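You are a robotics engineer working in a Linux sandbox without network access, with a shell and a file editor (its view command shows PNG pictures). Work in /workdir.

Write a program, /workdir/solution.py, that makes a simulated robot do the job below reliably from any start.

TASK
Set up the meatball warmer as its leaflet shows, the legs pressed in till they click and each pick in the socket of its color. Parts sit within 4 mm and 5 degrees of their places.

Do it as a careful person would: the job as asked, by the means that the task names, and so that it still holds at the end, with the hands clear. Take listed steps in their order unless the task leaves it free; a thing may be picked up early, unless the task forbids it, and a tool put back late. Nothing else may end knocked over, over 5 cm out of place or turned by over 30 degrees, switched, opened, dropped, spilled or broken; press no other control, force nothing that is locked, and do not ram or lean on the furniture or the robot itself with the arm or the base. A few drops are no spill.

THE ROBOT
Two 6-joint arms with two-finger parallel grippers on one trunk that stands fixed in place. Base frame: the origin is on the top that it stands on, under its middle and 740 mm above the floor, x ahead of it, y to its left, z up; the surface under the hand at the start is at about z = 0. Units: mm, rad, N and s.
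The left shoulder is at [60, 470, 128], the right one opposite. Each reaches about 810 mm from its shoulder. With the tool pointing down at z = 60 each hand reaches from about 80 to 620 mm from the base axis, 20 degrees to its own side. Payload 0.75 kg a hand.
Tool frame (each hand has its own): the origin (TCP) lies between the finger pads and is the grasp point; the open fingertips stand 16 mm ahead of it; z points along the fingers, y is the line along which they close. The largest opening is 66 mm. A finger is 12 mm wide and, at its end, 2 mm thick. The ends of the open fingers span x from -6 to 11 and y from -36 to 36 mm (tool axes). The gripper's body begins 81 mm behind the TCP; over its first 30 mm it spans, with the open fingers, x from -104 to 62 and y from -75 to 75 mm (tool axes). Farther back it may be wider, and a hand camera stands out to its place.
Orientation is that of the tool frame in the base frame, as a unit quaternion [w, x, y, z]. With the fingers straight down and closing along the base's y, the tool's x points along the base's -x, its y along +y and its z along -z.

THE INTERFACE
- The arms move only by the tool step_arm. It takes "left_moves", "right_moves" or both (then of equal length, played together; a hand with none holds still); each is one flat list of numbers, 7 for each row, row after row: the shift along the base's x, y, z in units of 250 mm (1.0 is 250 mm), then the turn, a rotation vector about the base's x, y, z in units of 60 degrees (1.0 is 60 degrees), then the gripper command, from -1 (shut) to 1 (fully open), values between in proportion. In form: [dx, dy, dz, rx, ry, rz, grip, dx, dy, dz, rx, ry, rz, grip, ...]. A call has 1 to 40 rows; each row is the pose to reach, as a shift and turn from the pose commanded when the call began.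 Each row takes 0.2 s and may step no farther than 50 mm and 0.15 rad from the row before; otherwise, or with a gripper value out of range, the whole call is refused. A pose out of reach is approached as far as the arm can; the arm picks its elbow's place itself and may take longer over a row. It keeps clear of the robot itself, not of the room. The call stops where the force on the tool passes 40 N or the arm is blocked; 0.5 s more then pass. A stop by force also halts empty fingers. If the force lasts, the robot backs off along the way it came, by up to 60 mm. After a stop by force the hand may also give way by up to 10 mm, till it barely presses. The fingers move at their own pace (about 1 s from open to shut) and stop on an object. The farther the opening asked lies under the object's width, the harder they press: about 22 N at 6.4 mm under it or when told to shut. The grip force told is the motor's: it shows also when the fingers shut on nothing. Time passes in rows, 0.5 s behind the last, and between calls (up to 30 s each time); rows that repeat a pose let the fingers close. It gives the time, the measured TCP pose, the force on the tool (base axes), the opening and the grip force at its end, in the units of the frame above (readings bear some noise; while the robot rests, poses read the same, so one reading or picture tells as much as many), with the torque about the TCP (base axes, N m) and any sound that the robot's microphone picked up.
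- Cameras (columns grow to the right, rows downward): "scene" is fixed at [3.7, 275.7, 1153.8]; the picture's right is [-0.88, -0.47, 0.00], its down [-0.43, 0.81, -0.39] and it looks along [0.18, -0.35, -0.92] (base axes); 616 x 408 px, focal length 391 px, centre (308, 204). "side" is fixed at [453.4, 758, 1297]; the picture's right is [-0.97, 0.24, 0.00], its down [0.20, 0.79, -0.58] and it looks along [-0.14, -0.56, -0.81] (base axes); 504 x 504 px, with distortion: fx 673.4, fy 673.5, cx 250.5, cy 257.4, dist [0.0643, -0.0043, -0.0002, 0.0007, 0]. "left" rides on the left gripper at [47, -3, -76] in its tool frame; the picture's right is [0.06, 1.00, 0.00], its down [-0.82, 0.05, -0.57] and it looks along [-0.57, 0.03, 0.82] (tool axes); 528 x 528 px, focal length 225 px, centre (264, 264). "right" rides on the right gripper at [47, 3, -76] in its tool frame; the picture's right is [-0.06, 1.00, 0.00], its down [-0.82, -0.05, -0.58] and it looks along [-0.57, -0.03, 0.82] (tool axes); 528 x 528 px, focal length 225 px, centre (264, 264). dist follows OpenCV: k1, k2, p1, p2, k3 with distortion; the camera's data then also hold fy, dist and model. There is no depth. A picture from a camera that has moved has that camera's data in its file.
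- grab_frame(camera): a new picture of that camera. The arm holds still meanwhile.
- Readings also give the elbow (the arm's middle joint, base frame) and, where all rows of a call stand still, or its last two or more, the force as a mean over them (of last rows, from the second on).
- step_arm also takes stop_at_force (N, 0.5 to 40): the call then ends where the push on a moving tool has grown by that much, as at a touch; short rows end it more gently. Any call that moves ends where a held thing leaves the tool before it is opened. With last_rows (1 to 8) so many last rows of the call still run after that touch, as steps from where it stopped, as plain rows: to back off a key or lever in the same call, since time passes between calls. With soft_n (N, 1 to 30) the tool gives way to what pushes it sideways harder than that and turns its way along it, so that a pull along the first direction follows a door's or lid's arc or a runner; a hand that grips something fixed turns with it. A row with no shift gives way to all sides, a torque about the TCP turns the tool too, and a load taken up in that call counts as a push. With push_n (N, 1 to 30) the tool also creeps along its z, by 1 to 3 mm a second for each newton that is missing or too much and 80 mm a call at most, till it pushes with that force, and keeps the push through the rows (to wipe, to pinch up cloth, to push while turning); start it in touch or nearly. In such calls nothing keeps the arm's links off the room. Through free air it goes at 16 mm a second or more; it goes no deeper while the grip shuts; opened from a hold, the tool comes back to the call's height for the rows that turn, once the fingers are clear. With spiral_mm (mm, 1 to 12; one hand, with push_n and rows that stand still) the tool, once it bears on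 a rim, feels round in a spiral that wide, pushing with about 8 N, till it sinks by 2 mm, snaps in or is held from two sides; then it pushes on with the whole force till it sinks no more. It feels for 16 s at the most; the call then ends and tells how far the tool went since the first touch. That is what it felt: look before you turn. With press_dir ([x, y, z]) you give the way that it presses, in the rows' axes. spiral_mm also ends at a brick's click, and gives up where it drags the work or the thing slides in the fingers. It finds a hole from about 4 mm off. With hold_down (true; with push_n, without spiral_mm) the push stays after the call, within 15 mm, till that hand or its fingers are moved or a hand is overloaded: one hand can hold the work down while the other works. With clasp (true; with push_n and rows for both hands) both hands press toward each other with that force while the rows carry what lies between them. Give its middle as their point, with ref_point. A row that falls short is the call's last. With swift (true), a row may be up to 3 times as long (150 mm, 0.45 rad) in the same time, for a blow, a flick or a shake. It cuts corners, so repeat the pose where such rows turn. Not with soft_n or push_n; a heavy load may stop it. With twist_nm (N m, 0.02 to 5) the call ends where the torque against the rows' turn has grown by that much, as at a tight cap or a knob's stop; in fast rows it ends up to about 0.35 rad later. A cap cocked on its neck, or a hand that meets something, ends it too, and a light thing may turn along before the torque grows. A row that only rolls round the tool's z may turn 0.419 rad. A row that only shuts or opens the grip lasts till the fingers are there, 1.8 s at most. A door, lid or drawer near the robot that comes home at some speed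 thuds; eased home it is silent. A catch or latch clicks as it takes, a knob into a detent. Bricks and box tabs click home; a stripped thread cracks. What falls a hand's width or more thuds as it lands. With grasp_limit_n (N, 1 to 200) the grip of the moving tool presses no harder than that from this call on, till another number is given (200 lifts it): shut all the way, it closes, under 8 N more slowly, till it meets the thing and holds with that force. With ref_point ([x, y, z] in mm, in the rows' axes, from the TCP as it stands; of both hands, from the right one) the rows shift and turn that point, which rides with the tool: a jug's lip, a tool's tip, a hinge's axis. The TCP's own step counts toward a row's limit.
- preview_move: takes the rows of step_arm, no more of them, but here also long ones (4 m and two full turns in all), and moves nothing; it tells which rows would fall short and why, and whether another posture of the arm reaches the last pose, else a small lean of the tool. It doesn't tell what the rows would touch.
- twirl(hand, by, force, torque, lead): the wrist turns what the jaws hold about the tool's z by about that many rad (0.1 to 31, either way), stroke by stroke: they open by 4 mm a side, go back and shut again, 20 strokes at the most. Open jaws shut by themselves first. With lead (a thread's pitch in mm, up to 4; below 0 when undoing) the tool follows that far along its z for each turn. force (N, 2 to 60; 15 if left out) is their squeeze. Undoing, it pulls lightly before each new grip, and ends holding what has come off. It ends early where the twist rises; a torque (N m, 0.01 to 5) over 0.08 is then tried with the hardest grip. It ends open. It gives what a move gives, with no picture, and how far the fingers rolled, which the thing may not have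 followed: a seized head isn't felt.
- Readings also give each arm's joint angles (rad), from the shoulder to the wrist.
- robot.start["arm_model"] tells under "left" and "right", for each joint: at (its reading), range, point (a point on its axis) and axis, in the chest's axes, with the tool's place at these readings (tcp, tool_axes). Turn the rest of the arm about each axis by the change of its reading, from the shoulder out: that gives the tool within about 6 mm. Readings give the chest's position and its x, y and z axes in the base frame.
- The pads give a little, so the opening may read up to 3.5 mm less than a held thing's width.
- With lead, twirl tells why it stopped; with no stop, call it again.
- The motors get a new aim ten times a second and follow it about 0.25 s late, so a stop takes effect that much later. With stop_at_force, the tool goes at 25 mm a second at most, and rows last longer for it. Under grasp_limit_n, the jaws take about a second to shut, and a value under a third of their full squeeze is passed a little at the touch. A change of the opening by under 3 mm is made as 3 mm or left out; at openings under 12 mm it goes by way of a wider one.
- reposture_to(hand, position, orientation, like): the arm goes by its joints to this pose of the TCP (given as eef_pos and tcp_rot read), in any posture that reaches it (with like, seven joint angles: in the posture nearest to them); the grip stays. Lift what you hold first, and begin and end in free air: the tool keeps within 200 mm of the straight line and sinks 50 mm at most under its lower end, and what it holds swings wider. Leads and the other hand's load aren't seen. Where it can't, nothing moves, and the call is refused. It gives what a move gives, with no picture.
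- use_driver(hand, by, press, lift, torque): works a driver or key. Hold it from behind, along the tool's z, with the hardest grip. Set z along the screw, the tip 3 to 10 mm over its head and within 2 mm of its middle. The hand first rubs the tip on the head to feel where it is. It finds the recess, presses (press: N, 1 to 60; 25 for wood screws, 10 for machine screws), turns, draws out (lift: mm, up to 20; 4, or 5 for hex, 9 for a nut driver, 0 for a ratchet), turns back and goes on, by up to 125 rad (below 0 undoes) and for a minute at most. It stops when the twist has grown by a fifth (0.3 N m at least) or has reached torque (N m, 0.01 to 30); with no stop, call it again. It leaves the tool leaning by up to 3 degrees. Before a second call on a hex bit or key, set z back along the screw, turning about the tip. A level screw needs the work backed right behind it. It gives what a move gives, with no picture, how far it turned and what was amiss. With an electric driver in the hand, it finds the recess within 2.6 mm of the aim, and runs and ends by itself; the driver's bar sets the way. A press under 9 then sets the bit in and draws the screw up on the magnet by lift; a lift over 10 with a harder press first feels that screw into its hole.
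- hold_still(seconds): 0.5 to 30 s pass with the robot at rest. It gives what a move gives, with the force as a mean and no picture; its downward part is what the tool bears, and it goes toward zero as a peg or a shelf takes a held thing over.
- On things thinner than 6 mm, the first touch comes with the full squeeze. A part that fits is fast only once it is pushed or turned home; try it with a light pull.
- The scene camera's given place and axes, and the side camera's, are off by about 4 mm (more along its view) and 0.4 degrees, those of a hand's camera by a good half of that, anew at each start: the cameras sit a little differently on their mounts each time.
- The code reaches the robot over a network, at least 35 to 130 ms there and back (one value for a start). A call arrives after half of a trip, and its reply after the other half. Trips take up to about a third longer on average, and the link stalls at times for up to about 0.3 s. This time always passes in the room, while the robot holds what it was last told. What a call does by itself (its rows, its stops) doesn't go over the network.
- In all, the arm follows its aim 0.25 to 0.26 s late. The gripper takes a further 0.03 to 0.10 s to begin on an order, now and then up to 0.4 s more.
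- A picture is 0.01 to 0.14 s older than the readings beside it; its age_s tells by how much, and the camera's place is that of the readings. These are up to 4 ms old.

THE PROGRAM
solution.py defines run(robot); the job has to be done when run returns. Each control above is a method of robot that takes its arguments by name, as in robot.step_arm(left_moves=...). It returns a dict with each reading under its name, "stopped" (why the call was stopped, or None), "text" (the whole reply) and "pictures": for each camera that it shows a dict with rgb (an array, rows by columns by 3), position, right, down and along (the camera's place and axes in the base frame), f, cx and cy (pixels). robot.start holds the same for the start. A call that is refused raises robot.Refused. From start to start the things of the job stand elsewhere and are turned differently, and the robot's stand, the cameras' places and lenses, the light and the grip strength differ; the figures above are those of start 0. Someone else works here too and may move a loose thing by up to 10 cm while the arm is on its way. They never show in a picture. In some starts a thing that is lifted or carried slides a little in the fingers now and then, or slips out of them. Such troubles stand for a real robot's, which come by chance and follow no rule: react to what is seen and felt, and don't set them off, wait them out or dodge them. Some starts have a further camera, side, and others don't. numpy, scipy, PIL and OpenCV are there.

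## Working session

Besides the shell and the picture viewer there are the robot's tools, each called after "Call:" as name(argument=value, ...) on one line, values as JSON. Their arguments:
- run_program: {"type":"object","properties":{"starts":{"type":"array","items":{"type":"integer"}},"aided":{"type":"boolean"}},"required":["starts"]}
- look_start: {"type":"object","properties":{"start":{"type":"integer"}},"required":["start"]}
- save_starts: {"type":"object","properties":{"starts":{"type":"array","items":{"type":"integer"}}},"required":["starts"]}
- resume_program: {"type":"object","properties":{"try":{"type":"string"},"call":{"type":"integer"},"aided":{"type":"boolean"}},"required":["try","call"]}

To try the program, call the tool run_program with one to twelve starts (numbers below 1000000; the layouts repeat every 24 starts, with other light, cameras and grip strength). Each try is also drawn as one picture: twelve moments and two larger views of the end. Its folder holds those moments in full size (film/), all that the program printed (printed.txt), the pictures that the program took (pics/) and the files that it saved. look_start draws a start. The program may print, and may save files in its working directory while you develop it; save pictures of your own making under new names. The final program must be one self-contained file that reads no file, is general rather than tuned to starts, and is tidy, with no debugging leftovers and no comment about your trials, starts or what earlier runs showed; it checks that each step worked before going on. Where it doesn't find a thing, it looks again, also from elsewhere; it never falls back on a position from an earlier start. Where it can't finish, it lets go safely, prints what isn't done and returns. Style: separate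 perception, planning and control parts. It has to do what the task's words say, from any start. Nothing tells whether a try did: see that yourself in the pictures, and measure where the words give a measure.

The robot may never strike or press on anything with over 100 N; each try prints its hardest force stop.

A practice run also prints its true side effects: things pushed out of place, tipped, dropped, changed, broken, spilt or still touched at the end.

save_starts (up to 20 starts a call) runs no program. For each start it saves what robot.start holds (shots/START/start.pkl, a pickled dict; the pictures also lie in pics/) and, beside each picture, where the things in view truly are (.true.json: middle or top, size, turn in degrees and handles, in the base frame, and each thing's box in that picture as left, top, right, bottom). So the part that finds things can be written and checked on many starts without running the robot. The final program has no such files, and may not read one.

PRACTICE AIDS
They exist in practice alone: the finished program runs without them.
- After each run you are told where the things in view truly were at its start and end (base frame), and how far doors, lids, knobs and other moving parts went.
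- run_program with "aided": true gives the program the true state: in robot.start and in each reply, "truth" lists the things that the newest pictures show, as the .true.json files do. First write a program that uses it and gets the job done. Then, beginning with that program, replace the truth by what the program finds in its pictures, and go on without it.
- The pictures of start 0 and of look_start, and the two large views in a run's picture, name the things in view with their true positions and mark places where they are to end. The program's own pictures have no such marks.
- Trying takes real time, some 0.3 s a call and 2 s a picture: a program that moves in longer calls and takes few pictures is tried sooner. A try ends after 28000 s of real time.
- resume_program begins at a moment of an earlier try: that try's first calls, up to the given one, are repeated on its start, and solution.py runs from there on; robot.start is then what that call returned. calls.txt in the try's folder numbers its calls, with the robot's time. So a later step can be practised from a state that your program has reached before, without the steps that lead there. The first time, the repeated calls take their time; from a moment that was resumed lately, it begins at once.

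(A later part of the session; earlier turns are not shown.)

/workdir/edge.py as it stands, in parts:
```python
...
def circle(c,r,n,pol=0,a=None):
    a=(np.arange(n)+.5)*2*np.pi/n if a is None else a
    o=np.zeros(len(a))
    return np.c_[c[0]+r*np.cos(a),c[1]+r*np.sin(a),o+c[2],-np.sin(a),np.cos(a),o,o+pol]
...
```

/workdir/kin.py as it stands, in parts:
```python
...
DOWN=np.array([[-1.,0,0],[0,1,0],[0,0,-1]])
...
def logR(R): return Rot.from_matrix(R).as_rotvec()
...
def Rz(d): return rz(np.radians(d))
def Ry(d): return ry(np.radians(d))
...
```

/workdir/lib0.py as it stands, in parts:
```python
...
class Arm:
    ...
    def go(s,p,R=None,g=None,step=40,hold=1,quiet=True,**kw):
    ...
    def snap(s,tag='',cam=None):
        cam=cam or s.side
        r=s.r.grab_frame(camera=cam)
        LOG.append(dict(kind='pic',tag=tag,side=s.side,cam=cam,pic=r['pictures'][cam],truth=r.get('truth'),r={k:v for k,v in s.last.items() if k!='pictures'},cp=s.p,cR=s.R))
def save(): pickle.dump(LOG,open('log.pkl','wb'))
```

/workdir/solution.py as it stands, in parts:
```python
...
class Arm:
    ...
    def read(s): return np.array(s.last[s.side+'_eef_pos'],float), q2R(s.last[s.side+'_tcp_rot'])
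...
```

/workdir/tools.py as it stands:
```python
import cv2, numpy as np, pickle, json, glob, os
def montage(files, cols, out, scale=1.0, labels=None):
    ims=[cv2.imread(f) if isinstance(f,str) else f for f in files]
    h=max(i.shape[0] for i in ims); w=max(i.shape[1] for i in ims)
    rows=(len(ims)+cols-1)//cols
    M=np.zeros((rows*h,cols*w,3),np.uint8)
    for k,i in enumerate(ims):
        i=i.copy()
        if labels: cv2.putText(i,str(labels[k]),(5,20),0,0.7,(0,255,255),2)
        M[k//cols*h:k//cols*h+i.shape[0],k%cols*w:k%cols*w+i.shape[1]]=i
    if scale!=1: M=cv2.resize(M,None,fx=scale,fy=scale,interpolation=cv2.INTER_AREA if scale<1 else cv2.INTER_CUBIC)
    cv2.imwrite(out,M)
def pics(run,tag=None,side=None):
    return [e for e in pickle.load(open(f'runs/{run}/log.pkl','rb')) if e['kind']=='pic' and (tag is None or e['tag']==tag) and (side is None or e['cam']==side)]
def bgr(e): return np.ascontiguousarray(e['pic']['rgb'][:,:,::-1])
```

View /workdir/tmp/m.png

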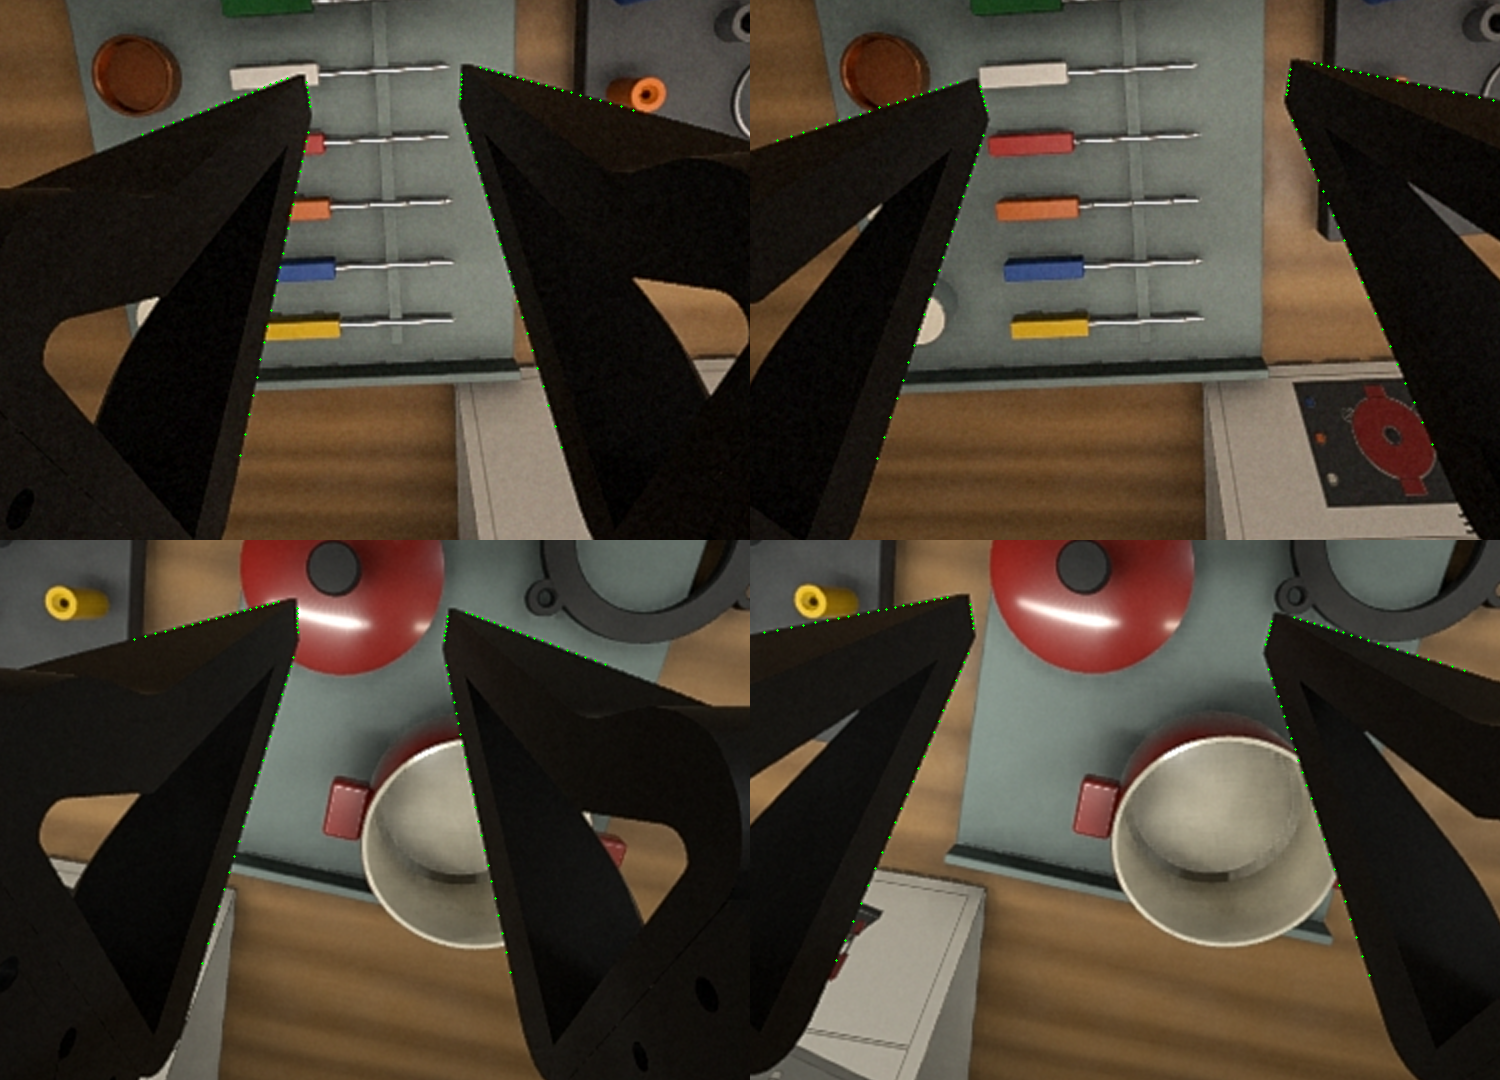

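```bash
cd /workdir
cat kin.py lib0.py > solution.py; cat >> solution.py <<'E'
def run(robot):
    L=Arm(robot,'left'); Rr=Arm(robot,'right')
    out=open('out.txt','w')
    try:
        Rr.go([330,-200,230],DOWN)
        for k in range(5):
            r=robot.hold_still(seconds=0.5) if k%2 else Rr.go(Rr.p,hold=0)
            a=robot.grab_frame(camera='right')['pictures']['right']['position']
            b=robot.grab_frame(camera='right')['pictures']['right']['position']
            print(r['right_eef_pos'],r['right_joint angles'],a,b,file=out)
        L.go([330,250,300],DOWN); L.go([330,190,330],Rz(-90)@Ry(-60)@DOWN)
        Rr.go([330,-110,200],DOWN)
        L.snap('grip')
        Rr.go([330,-110,200],Rz(90)@DOWN); L.snap('grip')
        Rr.go([330,-110,200],Rz(0)@DOWN,g=-0.6); L.snap('grip')
        Rr.go([330,-110,200],Rz(-90)@DOWN); L.snap('grip')
        Rr.go([330,-110,200],DOWN,g=1)
        L.go([330,250,300],DOWN)
        Rr.go([330,-300,200],DOWN)
        def prev(A,p,R):
            d=np.array(p)-A.p; w=logR(R@A.R.T); rows=[]
            rows+=list(d*[1,1,0]/250)+list(w/np.radians(60))+[1]
            rows+=list(d/250)+list(w/np.radians(60))+[1]
            r=robot.preview_move(**{A.side+'_moves':[float(x) for x in rows]})
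            return r
        r=prev(Rr,[150,0,25],DOWN); print(r,file=out)
        for yaw in (0,90,-90):
            print('yaw',yaw,file=out)
            for x in (200,170,140,110):
                print(x,[('B' if 'body' in t else 'S' if 'stretch' in t else 'x' if 'short' in t else '.') for y in (-250,-150,-80,0,60) for t in [prev(Rr,[x,y,25],Rz(yaw)@DOWN)['text']]],file=out)
        for p in ([188,-524,25],[128,-359,20],[191,-435,25],[141,-361,20]):
            for pitch in (0,-25):
                az=np.degrees(np.arctan2(p[1]+470,p[0]-60))
                print(p,pitch,[('B' if 'body' in t else 'S' if 'stretch' in t else 'x' if 'short' in t else '.') for yaw in (-135,-90,-45,0,45,90,135) for t in [prev(Rr,p,Rz(az)@Ry(-pitch)@Rz(yaw)@DOWN)['text']]],file=out)
        print(prev(Rr,[188,-524,25],DOWN)['text'],file=out)
        print(prev(Rr,[300,-300,25],DOWN)['text'],file=out)
    finally: save(); out.close()
E
```

```text
(no output)
```

Call:
run_program(starts=[0], aided=true)

```text
start 0: the program ran to its end; ended at 44 s after 148 calls; force stops 0; side effects: none; picture: runs/007_start0/film.png
truly, at the start (base frame, mm): candle cup middle [122.0, -248.0, 7.0], turned -115.0 degrees; tea light middle [393.0, -476.0, 21.0], turned -21.0 degrees; candle cup middle [309.0, -440.0, 17.0], turned 90.0 degrees; tea light middle [458.0, -472.0, 21.0], turned -166.0 degrees; pot ring middle [239.0, 340.0, 15.0], turned -67.0 degrees; small pot middle [434.0, 280.0, 45.0], turned -90.0 degrees; pot lid middle [314.0, 180.0, 31.0], turned 90.0 degrees; green pick middle [274.0, -322.0, 16.0], turned -101.0 degrees; white pick middle [314.0, -322.0, 16.0], turned -101.0 degrees; red pick middle [354.0, -322.0, 16.0], turned -101.0 degrees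; orange pick middle [394.0, -322.0, 16.0], turned -101.0 degrees; blue pick middle [434.0, -322.0, 16.0], turned -101.0 degrees; yellow pick middle [474.0, -322.0, 16.0], turned -101.0 degrees; leg middle [219.0, -255.0, 46.0], turned 90.0 degrees; leg middle [219.0, -310.0, 46.0], turned 90.0 degrees; leg middle [219.0, -365.0, 46.0], turned 90.0 degrees
truly, at the end (base frame, mm): candle cup middle [122.0, -248.0, 7.0], turned -115.0 degrees; tea light middle [393.0, -476.0, 21.0], turned -21.0 degrees; candle cup middle [309.0, -440.0, 17.0], turned 90.0 degrees; tea light middle [458.0, -472.0, 21.0], turned -166.0 degrees; pot ring middle [239.0, 340.0, 15.0], turned -67.0 degrees; small pot middle [434.0, 280.0, 45.0], turned -90.0 degrees; pot lid middle [314.0, 180.0, 31.0], turned 90.0 degrees; green pick middle [274.0, -322.0, 16.0], turned -101.0 degrees; white pick middle [314.0, -322.0, 16.0], turned -101.0 degrees; red pick middle [354.0, -322.0, 16.0], turned -101.0 degrees; orange pick middle [394.0, -322.0, 16.0], turned -101.0 degrees; blue pick middle [434.0, -322.0, 16.0], turned -101.0 degrees; yellow pick middle [474.0, -322.0, 16.0], turned -101.0 degrees; leg middle [219.0, -255.0, 46.0], turned 90.0 degrees; leg middle [219.0, -310.0, 46.0], turned 90.0 degrees; leg middle [219.0, -365.0, 46.0], turned 90.0 degrees
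```

```bash
cd /workdir; R=$(ls runs | tail -1); cat runs/$R/out.txt; python3 -c "
from tools import *
F=pics('$R','grip')
montage([(255*(bgr(e)/255.)**.5).astype(np.uint8)[::-1,::-1][130:,110:420] for e in F],4,'tmp/m.png',scale=1.5)
"
```

```text
[328.2, -203.1, 228.5] [0.784, 0.068, 0.0, 1.485, 0.0, 1.597, 0.78] [ 280.9 -199.6  303.9] [ 280.9 -199.6  303.9]
[328.3, -203.0, 228.7] [0.784, 0.07, 0.0, 1.484, -0.002, 1.597, 0.78] [ 280.9 -199.5  304.1] [ 280.9 -199.5  304.1]
[328.4, -202.9, 228.8] [0.784, 0.07, 0.0, 1.484, -0.002, 1.597, 0.78] [ 281.  -199.5  304.1] [ 281.  -199.4  304.2]
[328.5, -202.9, 228.9] [0.784, 0.07, 0.0, 1.484, -0.002, 1.597, 0.78] [ 281.1 -199.4  304.2] [ 281.1 -199.4  304.2]
[328.5, -202.8, 229.0] [0.784, 0.07, 0.0, 1.482, -0.002, 1.597, 0.78] [ 281.1 -199.3  304.3] [ 281.1 -199.3  304.3]
{'stopped': None, 'text': "right hand would fall short: row 1, 2 (row 1: the arm would meet the robot's body; short by 30.0 mm and 0.0 rad; no clear posture reaches the last pose from here; it does with the tool turned by [-0.192, 0.192, 0.0] rad about the base axes)", 'right hand would fall short': "row 1, 2 (row 1: the arm would meet the robot's body; short by 30.0 mm and 0.0 rad; no clear posture reaches the last pose from here; it does with the tool turned by [-0.192, 0.192, 0.0] rad about the base axes)", 'truth': [{'name': 'candle cup', 'centre': [122.0, -248.0, 7.0], 'size': [46.0, 46.0, 14.0], 'yaw': -115.0, 'tilt': 0, 'foot_top_z': [0.0, 14.0]}, {'name': 'tea light', 'centre': [393.0, -476.0, 21.0], 'size': [38.0, 38.0, 21.0], 'yaw': -21.0, 'tilt': 0, 'foot_top_z': [10.0, 31.0]}, {'name': 'candle cup', 'centre': [309.0, -440.0, 17.0], 'size': [46.0, 46.0, 14.0], 'yaw': 90.0, 'tilt': 0, 'foot_top_z': [10.0, 24.0]}, {'name': 'tea light', 'centre': [458.0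, -472.0, 21.0], 'size': [38.0, 38.0, 21.0], 'yaw': -166.0, 'tilt': 0, 'foot_top_z': [10.0, 31.0]}, {'name': 'pot ring', 'centre': [239.0, 340.0, 15.0], 'size': [135.0, 137.0, 9.0], 'yaw': -67.0, 'tilt': 0, 'foot_top_z': [10.0, 19.0]}, {'name': 'small pot', 'centre': [434.0, 280.0, 45.0], 'size': [157.0, 116.0, 69.0], 'yaw': -90.0, 'tilt': 0, 'foot_top_z': [10.0, 79.0]}, {'name': 'pot lid', 'centre': [314.0, 180.0, 31.0], 'size': [118.0, 118.0, 42.0], 'yaw': 90.0, 'tilt': 0, 'foot_top_z': [10.0, 52.0]}, {'name': 'green pick', 'centre': [274.0, -322.0, 16.0], 'size': [12.0, 12.0, 125.0], 'yaw': -101.0, 'tilt': 90, 'foot_top_z': [10.0, 22.0]}, {'name': 'white pick', 'centre': [314.0, -322.0, 16.0], 'size': [12.0, 12.0, 125.0], 'yaw': -101.0, 'tilt': 90, 'foot_top_z': [10.0, 22.0]}, {'name': 'red pick', 'centre': [354.0, -322.0, 16.0], 'size': [12.0, 12.0, 125.0], 'yaw': -101.0, 'tilt': 90, 'foot_top_z': [10.0, 22.0]}, {'name': 'orange pick', 'centre': [394.0, -322.0, 16.0], 'size': [12.0, 12.0, 125.0], 'yaw': -101.0, 'tilt': 90, 'foot_top_z': [10.0, 22.0]}, {'name': 'blue pick', 'centre': [434.0, -322.0, 16.0], 'size': [12.0, 12.0, 125.0], 'yaw': -101.0, 'tilt': 90, 'foot_top_z': [10.0, 22.0]}, {'name': 'yellow pick', 'centre': [474.0, -322.0, 16.0], 'size': [12.0, 12.0, 125.0], 'yaw': -101.0, 'tilt': 90, 'foot_top_z': [10.0, 22.0]}, {'name': 'leg', 'centre': [219.0, -255.0, 46.0], 'size': [15.0, 15.0, 71.0], 'yaw': 90.0, 'tilt': 0, 'foot_top_z': [10.0, 81.0]}, {'name': 'leg', 'centre': [219.0, -310.0, 46.0], 'size': [15.0, 15.0, 71.0], 'yaw': 90.0, 'tilt': 0, 'foot_top_z': [10.0, 81.0]}, {'name': 'leg', 'centre': [219.0, -365.0, 46.0], 'size': [15.0, 15.0, 71.0], 'yaw': 90.0, 'tilt': 0, 'foot_top_z': [10.0, 81.0]}], 'pictures': {}}
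yaw 0
200 ['.', '.', '.', '.', 'S']
170 ['.', '.', '.', 'B', 'B']
140 ['.', '.', 'B', 'B', 'B']
110 ['B', 'B', 'B', 'B', 'B']
yaw 90
200 ['.', '.', '.', '.', 'S']
170 ['.', '.', '.', '.', 'B']
140 ['.', '.', 'B', 'B', 'B']
110 ['.', 'B', 'B', 'B', 'B']
yaw -90
200 ['.', '.', '.', '.', 'S']
170 ['.', '.', '.', 'B', 'B']
140 ['.', '.', 'B', 'B', 'B']
110 ['B', 'B', 'B', 'B', 'B']
[188, -524, 25] 0 ['B', 'B', 'B', '.', 'B', 'B', 'B']
[188, -524, 25] -25 ['B', 'B', 'B', '.', 'B', 'B', 'B']
[128, -359, 20] 0 ['B', 'B', 'B', 'B', 'B', 'B', 'x']
[128, -359, 20] -25 ['B', 'B', 'B', '.', 'B', 'B', 'x']
[191, -435, 25] 0 ['B', 'B', 'B', 'B', 'B', 'B', 'B']
[191, -435, 25] -25 ['B', 'B', 'B', '.', 'B', 'B', 'B']
[141, -361, 20] 0 ['B', 'B', 'B', 'B', 'B', 'B', 'x']
[141, -361, 20] -25 ['B', 'B', 'B', '.', 'B', 'B', 'x']
right hand would fall short: row 2 (row 2: the arm would meet the robot's body; short by 26.0 mm and 0.0 rad; no clear posture reaches the last pose from here; it does with the tool turned by [-0.192, 0.192, 0.0] rad about the base axes)
every row is in reach
```

View /workdir/tmp/m.png

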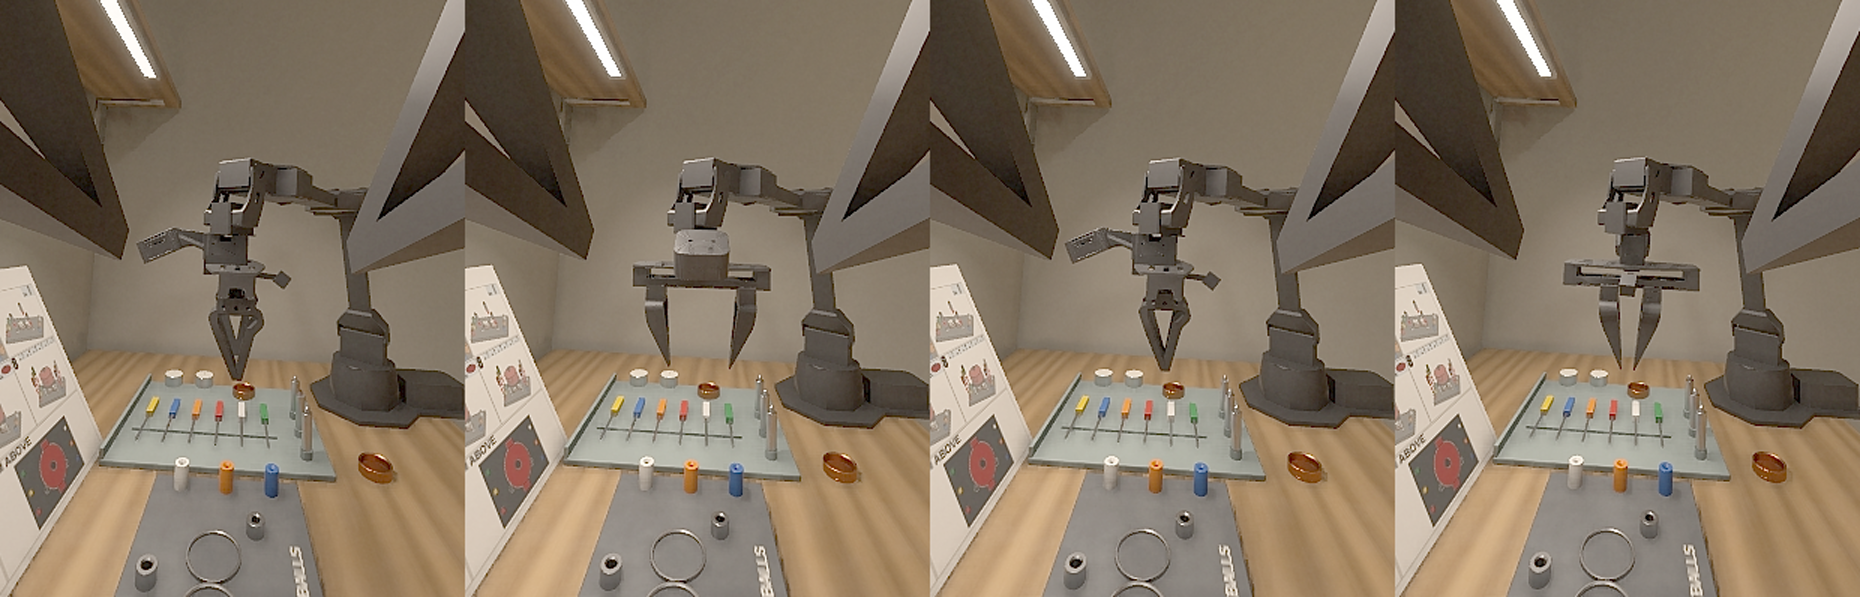

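```bash
cd /workdir
mkdir -p src; cat > src/a_geometry.py <<'E'
"""Sets up the meatball warmer: cups, tea lights, legs, ring, pot, lid and picks, in that order.

Both arms are first calibrated against the warmer's board. Every part is then found by fitting a
model of its edges to the hand cameras' pictures, taken with a planned grasp, measured again in
the fingers, set into its place and checked there.

Lengths are in mm. A pose is a 4 x 4 matrix; a twist is a shift followed by a rotation vector.
"""
from dataclasses import dataclass, field

import cv2
import numpy as np
from scipy.optimize import least_squares, linear_sum_assignment
from scipy.spatial.transform import Rotation

# --------------------------------------------------------------------------------------------
# Geometry and kinematics
# --------------------------------------------------------------------------------------------

DEG = np.pi / 180
UP = np.array([0.0, 0.0, 1.0])
DOWN = np.diag([-1.0, 1.0, -1.0])


def rot_x(angle):
    c, s = np.cos(angle), np.sin(angle)
    return np.array([[1.0, 0, 0], [0, c, -s], [0, s, c]])


def rot_y(angle):
    c, s = np.cos(angle), np.sin(angle)
    return np.array([[c, 0, s], [0, 1.0, 0], [-s, 0, c]])


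def rot_z(angle):
    c, s = np.cos(angle), np.sin(angle)
    return np.array([[c, -s, 0], [s, c, 0], [0, 0, 1.0]])


def rotation(vector):
    return cv2.Rodrigues(np.array(vector, float))[0]


def rotation_vector(matrix):
    return Rotation.from_matrix(matrix).as_rotvec()


def pose(position=(0, 0, 0), axes=np.eye(3)):
    result = np.eye(4)
    result[:3, :3], result[:3, 3] = axes, position
    return result


def inverse(frame):
    return pose(-frame[:3, 3] @ frame[:3, :3], frame[:3, :3].T)


def apply(frame, points):
    return np.asarray(points, float) @ frame[:3, :3].T + frame[:3, 3]


def from_twist(twist):
    return pose(twist[:3], rotation(twist[3:]))


def to_twist(frame):
    return np.r_[frame[:3, 3], rotation_vector(frame[:3, :3])]


def shifted(frame, shift):
    return pose(frame[:3, 3] + shift, frame[:3, :3])


def raised(frame, height):
    return shifted(frame, UP * height)


def turned(frame, angle):
    """The frame turned about its own z."""
    return frame @ pose(axes=rot_z(angle))


def unit(vector):
    return vector / (np.linalg.norm(vector, axis=-1, keepdims=True) + 1e-12)


def wrap(angle, period=2 * np.pi):
    return (angle + period / 2) % period - period / 2


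def heading(vector):
    return np.arctan2(vector[1], vector[0])


def tilt_of(frame):
    return np.arccos(np.clip(frame[2, 2], -1, 1))


def swing(start, end):
    """The smallest rotation that takes one direction into another."""
    axis = np.cross(start, end)
    return rotation(unit(axis) * np.arctan2(np.linalg.norm(axis), start @ end))


def levelled(frame):
    return pose(frame[:3, 3], swing(frame[:3, 2], UP) @ frame[:3, :3])


def flat_distance(a, b):
    return np.linalg.norm(a[:2, 3] - b[:2, 3])


def tool_axes(yaw, lean=0.0):
    """Fingers down, then leaning away from the hand camera, towards the heading yaw."""
    return rot_z(yaw) @ rot_y(-lean) @ DOWN


SHOULDERS = {"left": np.array([60.0, 470, 128]), "right": np.array([60.0, -470, 128])}
UPPER_ARM = np.array([60.0, 0, 300])
FOREARM, HAND = 300.0, 199.8
MAX_OPENING = 66.0
# Narrower than the true ranges: clear of the stops, the stretched elbow and the straight wrist.
JOINT_LOW = np.array([-1.6, -1.7, 0.45, -2.9, 0.25, -2.95])
JOINT_HIGH = np.array([1.6, 1.15, 3.0, 2.9, 2.1, 2.95])


def forward(side, joints):
    """The tool's pose at these six joint angles."""
    upper = rot_z(joints[0]) @ rot_y(joints[1])
    fore = upper @ rot_y(joints[2])
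    axes = fore @ rot_z(joints[3]) @ rot_y(joints[4]) @ rot_z(joints[5])
    return pose(SHOULDERS[side] + upper @ UPPER_ARM + FOREARM * fore[:, 2] + HAND * axes[:, 2], axes)


def solve_joints(side, tool):
    """Joint angles for a tool pose, elbow up; the arm is stretched where the pose is too far."""
    wrist = tool[:3, 3] - HAND * tool[:3, 2] - SHOULDERS[side]
    upper, kink = np.linalg.norm(UPPER_ARM), np.arctan2(UPPER_ARM[0], UPPER_ARM[2])
    bend = np.arccos(np.clip((wrist @ wrist - upper**2 - FOREARM**2) / (2 * upper * FOREARM), -1, 1))
    waist = heading(wrist)
    shoulder = (np.arctan2(np.hypot(wrist[0], wrist[1]), wrist[2]) - kink
                - np.arctan2(FOREARM * np.sin(bend), upper + FOREARM * np.cos(bend)))
    rest = (rot_z(waist) @ rot_y(shoulder + bend + kink)).T @ tool[:3, :3]
    return np.array([waist, shoulder, bend + kink, heading(rest[:, 2]),
                     np.arccos(np.clip(rest[2, 2], -1, 1)), np.arctan2(rest[2, 1], -rest[2, 0])])


def joint_room(joints):
    """How far the joints are from the nearest of their limits; below zero, beyond one."""
    return min((joints - JOINT_LOW).min(), (JOINT_HIGH - joints).min())
E
cat > src/b_shapes.py <<'E'


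# --------------------------------------------------------------------------------------------
# Perception: models of the parts
# --------------------------------------------------------------------------------------------

def edge_circle(x, y, z, radius, contrast=0):
    """Edge samples (point, tangent, contrast); contrast is 1 if brighter inside, -1 if darker."""
    count = int(np.clip(radius * 2.2, 8, 64))
    angle = (np.arange(count) + 0.5) * 2 * np.pi / count
    c, s, zero = np.cos(angle), np.sin(angle), np.zeros(count)
    return np.c_[x + radius * c, y + radius * s, zero + z, -s, c, zero, zero + contrast]


def edge_line(start, end, count=None):
    start, end = np.array(start, float), np.array(end, float)
    count = count or int(np.clip(np.linalg.norm(end - start) / 3.5, 2, 20))
    along = (np.arange(count)[:, None] + 0.5) / count
    return np.c_[start + along * (end - start), np.tile(unit(end - start), (count, 1)), np.zeros(count)]


def disc_points(z, radii, count=12):
    angle = np.arange(count) * 2 * np.pi / count
    return np.vstack([np.c_[r * np.cos(angle + k), r * np.sin(angle + k), np.full(count, z)]
                      for k, r in enumerate(radii)])


def spread_round(radius, count):
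    return [radius * rot_z(2 * np.pi * k / count)[:2, 0] for k in range(count)]


@dataclass
class Shape:
    """A rigid thing as the cameras see it, in its own frame."""
    lines: list = field(default_factory=list)   # edge samples that don't depend on the viewpoint
    tubes: list = field(default_factory=list)   # upright: x, y, inner and outer radius, bottom, top
    boxes: list = field(default_factory=list)   # lowest and highest corner

    def edges(self, eye):
        """The edge samples that can be seen from a point."""
        samples = list(self.lines)
        for tube in self.tubes:
            samples += self._flanks(tube, eye)
        for low, high in self.boxes:
            samples += self._box_edges(np.array(low, float), np.array(high, float), eye)
        samples = np.vstack(samples)
        return samples[~self.hides(samples[:, :3], eye)]

    def hides(self, points, eye, slack=0.35):
        """Which points the thing covers, seen from the eye."""
        hidden = np.zeros(len(points), bool)
        rays = eye - points + 1e-9
        for x, y, inner, outer, bottom, top in self.tubes:
            ends = (np.array([[bottom + slack], [top - slack]]) - points[:, 2]) / rays[:, 2]
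            enter, leave = np.sort(np.clip(ends, 0, 1), axis=0)
            offset, flat = points[:, :2] - [x, y], rays[:, :2]
            nearest = np.clip(-(offset * flat).sum(1) / (flat * flat).sum(1), enter, leave)
            near, first, last = (np.linalg.norm(offset + t[:, None] * flat, axis=1)
                                 for t in (nearest, enter, leave))
            through_wall = np.maximum(first, last) > inner + slack if inner else True
            hidden |= (leave > enter) & (near < outer - slack) & through_wall
        for low, high in self.boxes:
            a, b = (np.add(low, slack) - points) / rays, (np.subtract(high, slack) - points) / rays
            hidden |= np.maximum(np.minimum(a, b).max(1), 0) < np.minimum(np.maximum(a, b).min(1), 1)
        return hidden

    @staticmethod
    def _flanks(tube, eye):
        x, y, _, radius, bottom, top = tube
        offset = eye[:2] - [x, y]
        distance = np.linalg.norm(offset)
        if top - bottom < 8 or distance < 1.3 * radius:
            return []
        angles = heading(offset) + np.arccos(radius / distance) * np.array([-1, 1])
        return [edge_line([*foot, bottom + 1], [*foot, top - 1])
                for foot in np.c_[x + radius * np.cos(angles), y + radius * np.sin(angles)]]

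    @staticmethod
    def _box_edges(low, high, eye):
        lines = []
        facing, corner = np.array([eye < low, eye > high]), np.array([low, high])
        for along, a, b in ((0, 1, 2), (1, 2, 0), (2, 0, 1)):
            for i, j in ((0, 0), (0, 1), (1, 0), (1, 1)):
                if facing[i, a] != facing[j, b]:
                    ends = corner.copy()
                    ends[:, a], ends[:, b] = corner[i, a], corner[j, b]
                    lines.append(edge_line(*ends))
        return lines


def finger_shape(opening):
    """The outlines of both fingertips, in the tool's frame."""
    lines = []
    for side in (-1, 1):
        tip, toe, heel, back = (np.array([[8.6, 1.5, 16.05], [-1.4, 0, 16.2], [-26.3, 6.9, -52.3],
                                          [15.5, 17.7, -19.7]]) + [0, opening / 2, 0]) * [1, side, 1]
        end = np.array([tip[0], toe[1], tip[2]])
        lines += [edge_line(toe + 0.05 * (heel - toe), toe + 0.8 * (heel - toe)),
                  edge_line(tip + 0.08 * (back - tip), back, 20),
                  edge_line(end + 0.15 * (toe - end), toe + 0.15 * (end - toe), 6)]
    return Shape(lines)


# The board's frame: on the table under its middle, x away from the lettering.
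BOARD_HALF, BOARD_TOP = np.array([89.8, 134.8]), 20.0
CUP_SEATS = [np.array([8.0, y]) for y in (27, -27)]
LEG_SEATS, LEG_SOCKET_TOP = spread_round(66, 3), 34.4
PICK_SEATS, PICK_SOCKET_TOP = [np.array([x, y]) for y in (-115.0, 115.0) for x in (55, 0, -55)], 48.5


def board_shape():
    corners = [[*(BOARD_HALF * sign), BOARD_TOP] for sign in ((1, 1), (-1, 1), (-1, -1), (1, -1))]
    shape = Shape([edge_line(corners[k - 1], corners[k]) for k in range(4)])
    for seat in CUP_SEATS:
        shape.lines += [edge_circle(*seat, 24.3, 26.45, 1)[::2], edge_circle(*seat, 24.3, 24.4, -1)[::2]]
    for seat in LEG_SEATS:
        shape.lines += [edge_circle(*seat, LEG_SOCKET_TOP, 9.3, 1), edge_circle(*seat, 33.5, 4.7, -1)]
        shape.tubes.append((*seat, 4.7, 9.3, 27, LEG_SOCKET_TOP))
    for seat in PICK_SEATS:
        shape.lines += [edge_circle(*seat, PICK_SOCKET_TOP, 8.4), edge_circle(*seat, 46.4, 2.3, -1)]
        shape.tubes.append((*seat, 5.5, 8.4, BOARD_TOP, PICK_SOCKET_TOP))
    return shape


BOARD = board_shape()
E
cat > src/c_vision.py <<'E'


# --------------------------------------------------------------------------------------------
# Perception: pictures and model fitting
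# --------------------------------------------------------------------------------------------

def camera_pose(picture):
    """Where a picture's camera is said to be."""
    u, _, v = np.linalg.svd(np.array([picture["right"], picture["down"], picture["along"]], float).T)
    return pose(picture["position"], u @ v)


class View:
    """A picture with the pose of its camera and the part of it that is free to use."""
    DIRECTIONS = 8

    def __init__(self, picture, camera=None):
        self.rgb = np.asarray(picture["rgb"])
        self.camera = camera_pose(picture) if camera is None else camera
        self.focal = np.array([picture["f"], picture.get("fy", picture["f"])])
        self.centre = np.array([picture["cx"], picture["cy"]]) - 0.5
        self.distortion = picture.get("dist")
        self.tone = cv2.GaussianBlur(np.sqrt(self.rgb.astype(np.float32) + 8), (0, 0), 0.7)
        self.free = np.zeros(self.rgb.shape[:2], np.uint8)
        self.free[3:-3, 3:-3] = 1
        self.gain = np.ones(3)
        self.blockers = []
        self._edge_maps = None

    def project(self, points):
        local = (np.asarray(points, float) - self.camera[:3, 3]) @ self.camera[:3, :3]
        flat = local[..., :2] / np.maximum(local[..., 2:], 1e-3)
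        if self.distortion is not None:
            square = (flat * flat).sum(-1, keepdims=True)
            flat = flat * (1 + self.distortion[0] * square + self.distortion[1] * square**2)
        return np.clip(flat * self.focal + self.centre, -5000, 5000)

    def index(self, pixels):
        height, width = self.free.shape
        whole = np.rint(pixels).astype(int)
        return np.clip(whole[..., 1], 0, height - 1), np.clip(whole[..., 0], 0, width - 1)

    def sees(self, points):
        """Which points lie in the free part of the picture, behind none of the known things."""
        seen = self.free[self.index(self.project(points))] > 0
        for shape, frame in self.blockers:
            back = inverse(frame)
            seen &= ~shape.hides(apply(back, points), apply(back, self.camera[:3, 3]), -0.8)
        return seen

    def mask_fingers(self, tool, opening):
        for side in (-1, 1):
            tip = [[10, -1, 17], [-3, -1, 17], [-29, 5, -53], [17, 19, -20], [-29, 30, -53], [23, 30, -40]]
            root = [[x, y, z] for x in (-28, 26) for y in (6, 45) for z in (-45, -70)]
            for corners in (tip, root):
                points = apply(tool, (np.array(corners) + [0, opening / 2, 0]) * [1, side, 1])
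                cv2.fillConvexPoly(self.free, cv2.convexHull(self.project(points).astype(np.int32)), 0)

    def colours(self, points):
        """White-balanced colours at these points."""
        return np.maximum(self.tone[self.index(self.project(points))]**2 - 8, 0) * self.gain + 3

    def edge_maps(self):
        """Per direction, how near each pixel is to an edge that runs across it."""
        if self._edge_maps is None:
            soft = cv2.GaussianBlur(self.tone, (0, 0), 0.8)
            across, down = cv2.Sobel(soft, -1, 1, 0) / 8, cv2.Sobel(soft, -1, 0, 1) / 8
            maps = []
            for angle in np.arange(self.DIRECTIONS) * np.pi / self.DIRECTIONS:
                slope = np.linalg.norm(across * float(np.cos(angle)) + down * float(np.sin(angle)), axis=2)
                near = cv2.dilate(slope**2 / (slope**2 + 0.1), np.ones((2, 2)))
                maps.append(cv2.GaussianBlur(near, (0, 0), 1.3) * self.free)
            self._edge_maps = np.array(maps)
        return self._edge_maps

    def outline(self, shape, frame):
        """A shape's edge samples with their pixels and their normals in the picture."""
        samples = shape.edges(apply(inverse(frame), self.camera[:3, 3]))
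        points = apply(frame, samples[:, :3])
        pixels = self.project(points)
        tangents = unit(self.project(points + 0.1 * samples[:, 3:6] @ frame[:3, :3].T) - pixels)
        return samples, pixels, np.c_[-tangents[:, 1], tangents[:, 0]]

    def match(self, shape, frame, reach):
        """For each sample in sight, the likeliest edge within reach pixels along its normal."""
        samples, pixels, normals = self.outline(shape, frame)
        seen = self.sees(apply(frame, samples[:, :3]))
        samples, pixels, normals = samples[seen], pixels[seen], normals[seen]
        if not seen.any():
            return Matches(self, samples[:, :3], pixels, normals, np.zeros(0), np.zeros(0), len(seen))
        steps = np.arange(-reach - 0.5, reach + 0.6, 0.5)
        profile = 0
        for aside in (-1, 0, 1):
            start = pixels + aside * normals[:, ::-1] * [1, -1]
            grid = (start[:, None] + steps[None, :, None] * normals[:, None]).astype(np.float32)
            profile = profile + cv2.remap(self.tone, grid[..., 0], grid[..., 1], cv2.INTER_CUBIC,
                                          borderMode=cv2.BORDER_REPLICATE) / 3
        steps, slope = steps[1:-1], profile[:, 2:] - profile[:, :-2]
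        strength = np.where(samples[:, 6:] * slope.sum(2) > 0, 0, np.linalg.norm(slope, axis=2))
        peak = np.zeros(strength.shape, bool)
        peak[:, 1:-1] = (strength[:, 1:-1] >= strength[:, :-2]) & (strength[:, 1:-1] > strength[:, 2:])
        merit = peak * strength / (strength + 1) * np.exp(-(steps / reach)**2)
        row, best = np.arange(len(merit)), np.clip(merit.argmax(1), 1, len(steps) - 2)
        before, at, after = (strength[row, best + k] for k in (-1, 0, 1))
        miss = steps[best] + 0.25 * np.clip((before - after) / (before - 2 * at + after - 1e-9), -1, 1)
        weight = peak[row, best] * at**2 / (at**2 + 0.2)
        return Matches(self, samples[:, :3], pixels + miss[:, None] * normals, normals, weight, miss, len(seen))


@dataclass
class Matches:
    view: View
    points: np.ndarray
    pixels: np.ndarray
    normals: np.ndarray
    weights: np.ndarray
    misses: np.ndarray
    expected: int

    def linearise(self, frame):
        """Misses in pixels, and how they change with a twist of the frame."""
        points = apply(frame, self.points)
        pixels = self.view.project(points)
        slope = np.stack([((self.view.project(points + 0.05 * axis) - pixels) * self.normals).sum(1) / 0.05
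                          for axis in frame[:3, :3].T], axis=1)
        return ((pixels - self.pixels) * self.normals).sum(1), np.c_[slope, np.cross(self.points, slope)]


@dataclass
class Fit:
    frame: np.ndarray
    score: float              # the share of the edges in sight that were found
    in_sight: float           # the share of the edges that were in sight
    information: np.ndarray


def spread(shift, turn):
    """A covariance of twists from standard deviations in mm and in degrees."""
    return np.diag(np.r_[np.broadcast_to(shift, 3), np.broadcast_to(turn, 3) * DEG]**2)


def refine(views, shape, frame, prior, covariance, reaches=(5, 3, 2, 2)):
    """Moves a shape onto the edges near it, held back by a prior pose."""
    stiffness = np.linalg.inv(covariance)
    information = np.zeros((6, 6))
    for reach in reaches:
        matches = [view.match(shape, frame, reach) for view in views]
        for _ in range(3):
            miss, slope = (np.concatenate(parts) for parts in zip(*(m.linearise(frame) for m in matches)))
            weight = np.concatenate([m.weights for m in matches]) / (1 + (4 * miss / reach)**2) * 4 / reach
            information = slope.T @ (weight[:, None] * slope)
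            pull = slope.T @ (weight * miss) + stiffness @ to_twist(inverse(prior) @ frame)
            frame = frame @ from_twist(-np.linalg.solve(information + stiffness, pull))
    matches = [view.match(shape, frame, 2) for view in views]
    seen = sum(len(m.weights) for m in matches)
    found = sum((m.weights * np.exp(-m.misses**2)).sum() for m in matches)
    return Fit(frame, found / (seen + 4), seen / sum(m.expected for m in matches), information)


def rough_scores(views, shape, frame, twists):
    """How well a shape lies on edges at many poses near one frame."""
    turns = Rotation.from_rotvec(twists[:, 3:]).as_matrix()
    total, count = np.zeros(len(twists)), np.zeros(len(twists))
    expected = 0
    for view in views:
        samples, _, normals = view.outline(shape, frame)
        keep = np.linspace(0, len(samples) - 1, min(len(samples), 160)).astype(int)
        direction = np.rint(heading(normals[keep].T) / np.pi * view.DIRECTIONS).astype(int) % view.DIRECTIONS
        points = samples[keep, :3] @ turns.transpose(0, 2, 1) + twists[:, None, :3]
        index = view.index(view.project(apply(frame, points)))
        total += view.edge_maps()[(direction, *index)].sum(1)
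        count += view.free[index].sum(1)
        expected += len(keep)
    return total / (count + 0.15 * expected)


def track(views, shape, prior, covariance, tries=1500, starts=4):
    """The best fit of a shape within the given uncertainty round a pose."""
    random = np.random.default_rng(0)
    root = np.linalg.cholesky(covariance).T
    twists = random.normal(size=(tries, 6)) @ root
    for scale in (0.35, 0.15, 0):
        best = twists[np.argsort(-rough_scores(views, shape, prior, twists))[:16]]
        twists = np.repeat(best, 30, axis=0) + scale * random.normal(size=(480, 6)) @ root
    frames = [prior] + [prior @ from_twist(twist) for twist in best[::16 // starts]]
    fits = [refine(views, shape, frame, prior, covariance) for frame in frames]
    stiffness = np.linalg.inv(covariance)

    def merit(fit):
        away = to_twist(inverse(prior) @ fit.frame)
        return fit.score - 0.002 * away @ stiffness @ away
    return max(fits, key=merit)


# --------------------------------------------------------------------------------------------
# Perception: calibration of the arms against the board
# --------------------------------------------------------------------------------------------

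class Calibration:
    """The board's pose and the errors of both arms, from all hand pictures of the board.

    The unknowns are the board's x, y and yaw and, for each arm, six joint offsets, a shift of the
    hand and a turn of the camera on it.
    """
    ARM_SPREAD = np.r_[np.array([1.2, 0.4, 0.4, 3, 3, 3]) * DEG, 0.7, 0.7, 0.7, np.full(3, 0.15 * DEG)]
    SPREAD = np.r_[10, 10, 1.5 * DEG, ARM_SPREAD, ARM_SPREAD]
    SLICES = {"left": slice(3, 15), "right": slice(15, 27)}
    NOISE = spread(0.25, 0.07)

    def __init__(self, board, mounts):
        self.mounts = mounts
        self.prior = np.r_[board[:2, 3], heading(board[:, 0]), np.zeros(24)]
        self.values = self.prior.copy()
        self.covariance = np.diag(self.SPREAD**2)
        self.sightings = []

    def board(self, values=None):
        x, y, yaw = (self.values if values is None else values)[:3]
        return pose([x, y, 0], rot_z(yaw))

    def tool(self, side, joints, values=None):
        """The true pose of the tool at these joint readings."""
        errors = (self.values if values is None else values)[self.SLICES[side]]
        return forward(side, joints + errors[:6]) @ pose(errors[6:9])

    def joints(self, side, tool):
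        """The joint readings at which the tool truly has this pose."""
        errors = self.values[self.SLICES[side]]
        return solve_joints(side, tool @ pose(-errors[6:9])) - errors[:6]

    def camera(self, side, joints, values=None):
        errors = (self.values if values is None else values)[self.SLICES[side]]
        return self.tool(side, joints, values) @ self.mounts[side] @ pose(axes=rotation(errors[9:]))

    def board_uncertainty(self, side, joints):
        """The covariance of where the board appears to a hand camera."""
        def appears(values):
            return inverse(self.camera(side, joints, values)) @ self.board(values)
        back = inverse(appears(self.values))
        slope = np.array([to_twist(back @ appears(self.values + step)) / step.sum()
                          for step in np.diag(self.SPREAD * 1e-3)]).T
        return slope @ self.covariance @ slope.T + 4 * self.NOISE

    def add(self, side, joints, seen, information):
        """Takes in the board's pose as seen in a camera's frame."""
        error = np.linalg.inv(information + 1e-6 * np.eye(6)) + self.NOISE
        self.sightings.append((side, joints, inverse(seen), np.linalg.cholesky(np.linalg.inv(error)).T))
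        result = least_squares(self._misses, self.values, x_scale=self.SPREAD, loss="soft_l1", f_scale=2.5,
                               max_nfev=8)
        self.values, self.covariance = result.x, np.linalg.inv(result.jac.T @ result.jac)

    def _misses(self, values):
        board = self.board(values)
        misses = [weight @ to_twist(back @ inverse(self.camera(side, joints, values)) @ board)
                  for side, joints, back, weight in self.sightings]
        return np.concatenate([(values - self.prior) / self.SPREAD, *misses])
E
cat > dev.py <<'E'
import glob, pickle, json, sys
exec(''.join(open(f).read() for f in sorted(glob.glob('/workdir/src/[a-e]_*.py'))))
from tools import montage, pics, bgr
np.set_printoptions(suppress=True,linewidth=200,precision=2)
def reading_pose(r,side):
    w,x,y,z=r[side+'_tcp_rot']; return pose(r[side+'_eef_pos'],Rotation.from_quat([x,y,z,w]).as_matrix())
def draw(v,items,scale=2,crop=None,gamma=1):
    im=cv2.resize((255*(v.rgb[:,:,::-1]/255.)**gamma).astype(np.uint8),None,fx=scale,fy=scale,interpolation=cv2.INTER_CUBIC); allp=[]
    for k,(sh,fr) in enumerate(items):
        S,px,n=v.outline(sh,fr); ok=v.sees(apply(fr,S[:,:3])); allp.append(px)
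        for u,o in zip((px+.5)*scale-.5,ok):
            if o: cv2.circle(im,(int(round(u[0])),int(round(u[1]))),1,[(0,255,0),(255,0,255),(255,255,0)][k%3],-1)
    if crop:
        c=np.clip((allp[0].min(0)+allp[0].max(0))/2*scale,crop//2,np.array(im.shape[1::-1])-crop//2).astype(int); im=im[c[1]-crop//2:c[1]+crop//2,c[0]-crop//2:c[0]+crop//2]
    return im
def calibrate_old(run,guess):
    P=pics(run); given={}; mounts={}
    for side in ('left','right'):
        E=[e for e in P if e['cam']==side]
        given[side]=from_twist(np.mean([to_twist(inverse(reading_pose(e['r'],side))@camera_pose(e['pic'])) for e in E],0))
        V=[View(e['pic'],given[side]) for e in E if e['tag']=='board'][:3]
        f=track(V,finger_shape(66),np.eye(4),spread(3,0.02)); mounts[side]=inverse(f.frame)@given[side]
    cal=Calibration(guess,mounts)
    def view(e):
        side=e['cam']; q=solve_joints(side,camera_pose(e['pic'])@inverse(given[side])); v=View(e['pic'],cal.camera(side,q)); v.mask_fingers(cal.tool(side,q),e['r'][side+'_width']); v.q=q; return v
    B=[e for e in P if e['tag']=='board']; n=len(B)//2
    for e in B[:8]+B[n:n+8]:
        v=view(e); f=track([v],BOARD,cal.board(),cal.board_uncertainty(e['cam'],v.q),4000)
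        if f.score>.5: cal.add(e['cam'],v.q,inverse(v.camera)@f.frame,f.information)
        else: print('miss',f.score)
    return cal,view,P
E
cat > t1.py <<'E'
from dev import *
import time
for run,g in (('005_start0',[338,-45,0]),('006_start8',[335,0,0]),('006_start3',[335,-45,0])):
    t=time.time(); cal,view,P=calibrate_old(run,pose(g)); v=cal.values
    print(run,time.time()-t,v[:2],v[2]/DEG,*[(v[s][:6]/DEG,v[s][6:9],v[s][9:]/DEG) for s in cal.SLICES.values()],sep='\n  ')
    E=[]
    for e in P:
        if e['tag']=='board':
            w=view(e); f=refine([w],BOARD,cal.board(),cal.board(),spread(2,1)); E.append(to_twist(inverse(cal.board())@f.frame)/np.r_[1,1,1,DEG,DEG,DEG])
    print(np.sqrt(np.mean(np.square(E),0)))
E
python3 t1.py
```

```text
005_start0
  8.45180630683899
  [332.69 -51.  ]
  -0.10442248338225532
  (array([ 0.07, -0.19,  0.15, -0.55, -0.12,  0.77]), array([-0.06, -0.27,  0.11]), array([ 0.03, -0.06, -0.03]))
  (array([-0.17,  0.  ,  0.01, -0.32,  0.79, -0.51]), array([0.4 , 0.49, 0.23]), array([-0.14,  0.09,  0.04]))
[0.2  0.17 0.21 0.08 0.08 0.03]
006_start8
  8.93943190574646
  [344.14  -7.26]
  -0.6140001689559389
  (array([ 0.59, -0.09, -0.26, -4.32, -4.41, -3.43]), array([ 0.27,  0.62, -0.83]), array([ 0.09, -0.05, -0.07]))
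  (array([-0.62,  0.49, -0.39, -2.13,  0.42,  2.7 ]), array([-0.85,  0.36,  0.2 ]), array([-0.03, -0.19, -0.14]))
[0.39 0.34 0.3  0.08 0.08 0.09]
006_start3
  11.305036306381226
  [336.59 -54.29]
  -1.1265947052651646
  (array([-1.33,  0.41, -0.25,  0.93, -3.03, -2.63]), array([-0.46,  0.  , -0.16]), array([-0.14, -0.06, -0.05]))
  (array([-1.79, -0.19,  0.  ,  2.06,  1.47, -1.01]), array([ 0.6 , -0.24,  0.71]), array([-0.07,  0.02,  0.02]))
[0.2  0.16 0.2  0.05 0.06 0.04]
```

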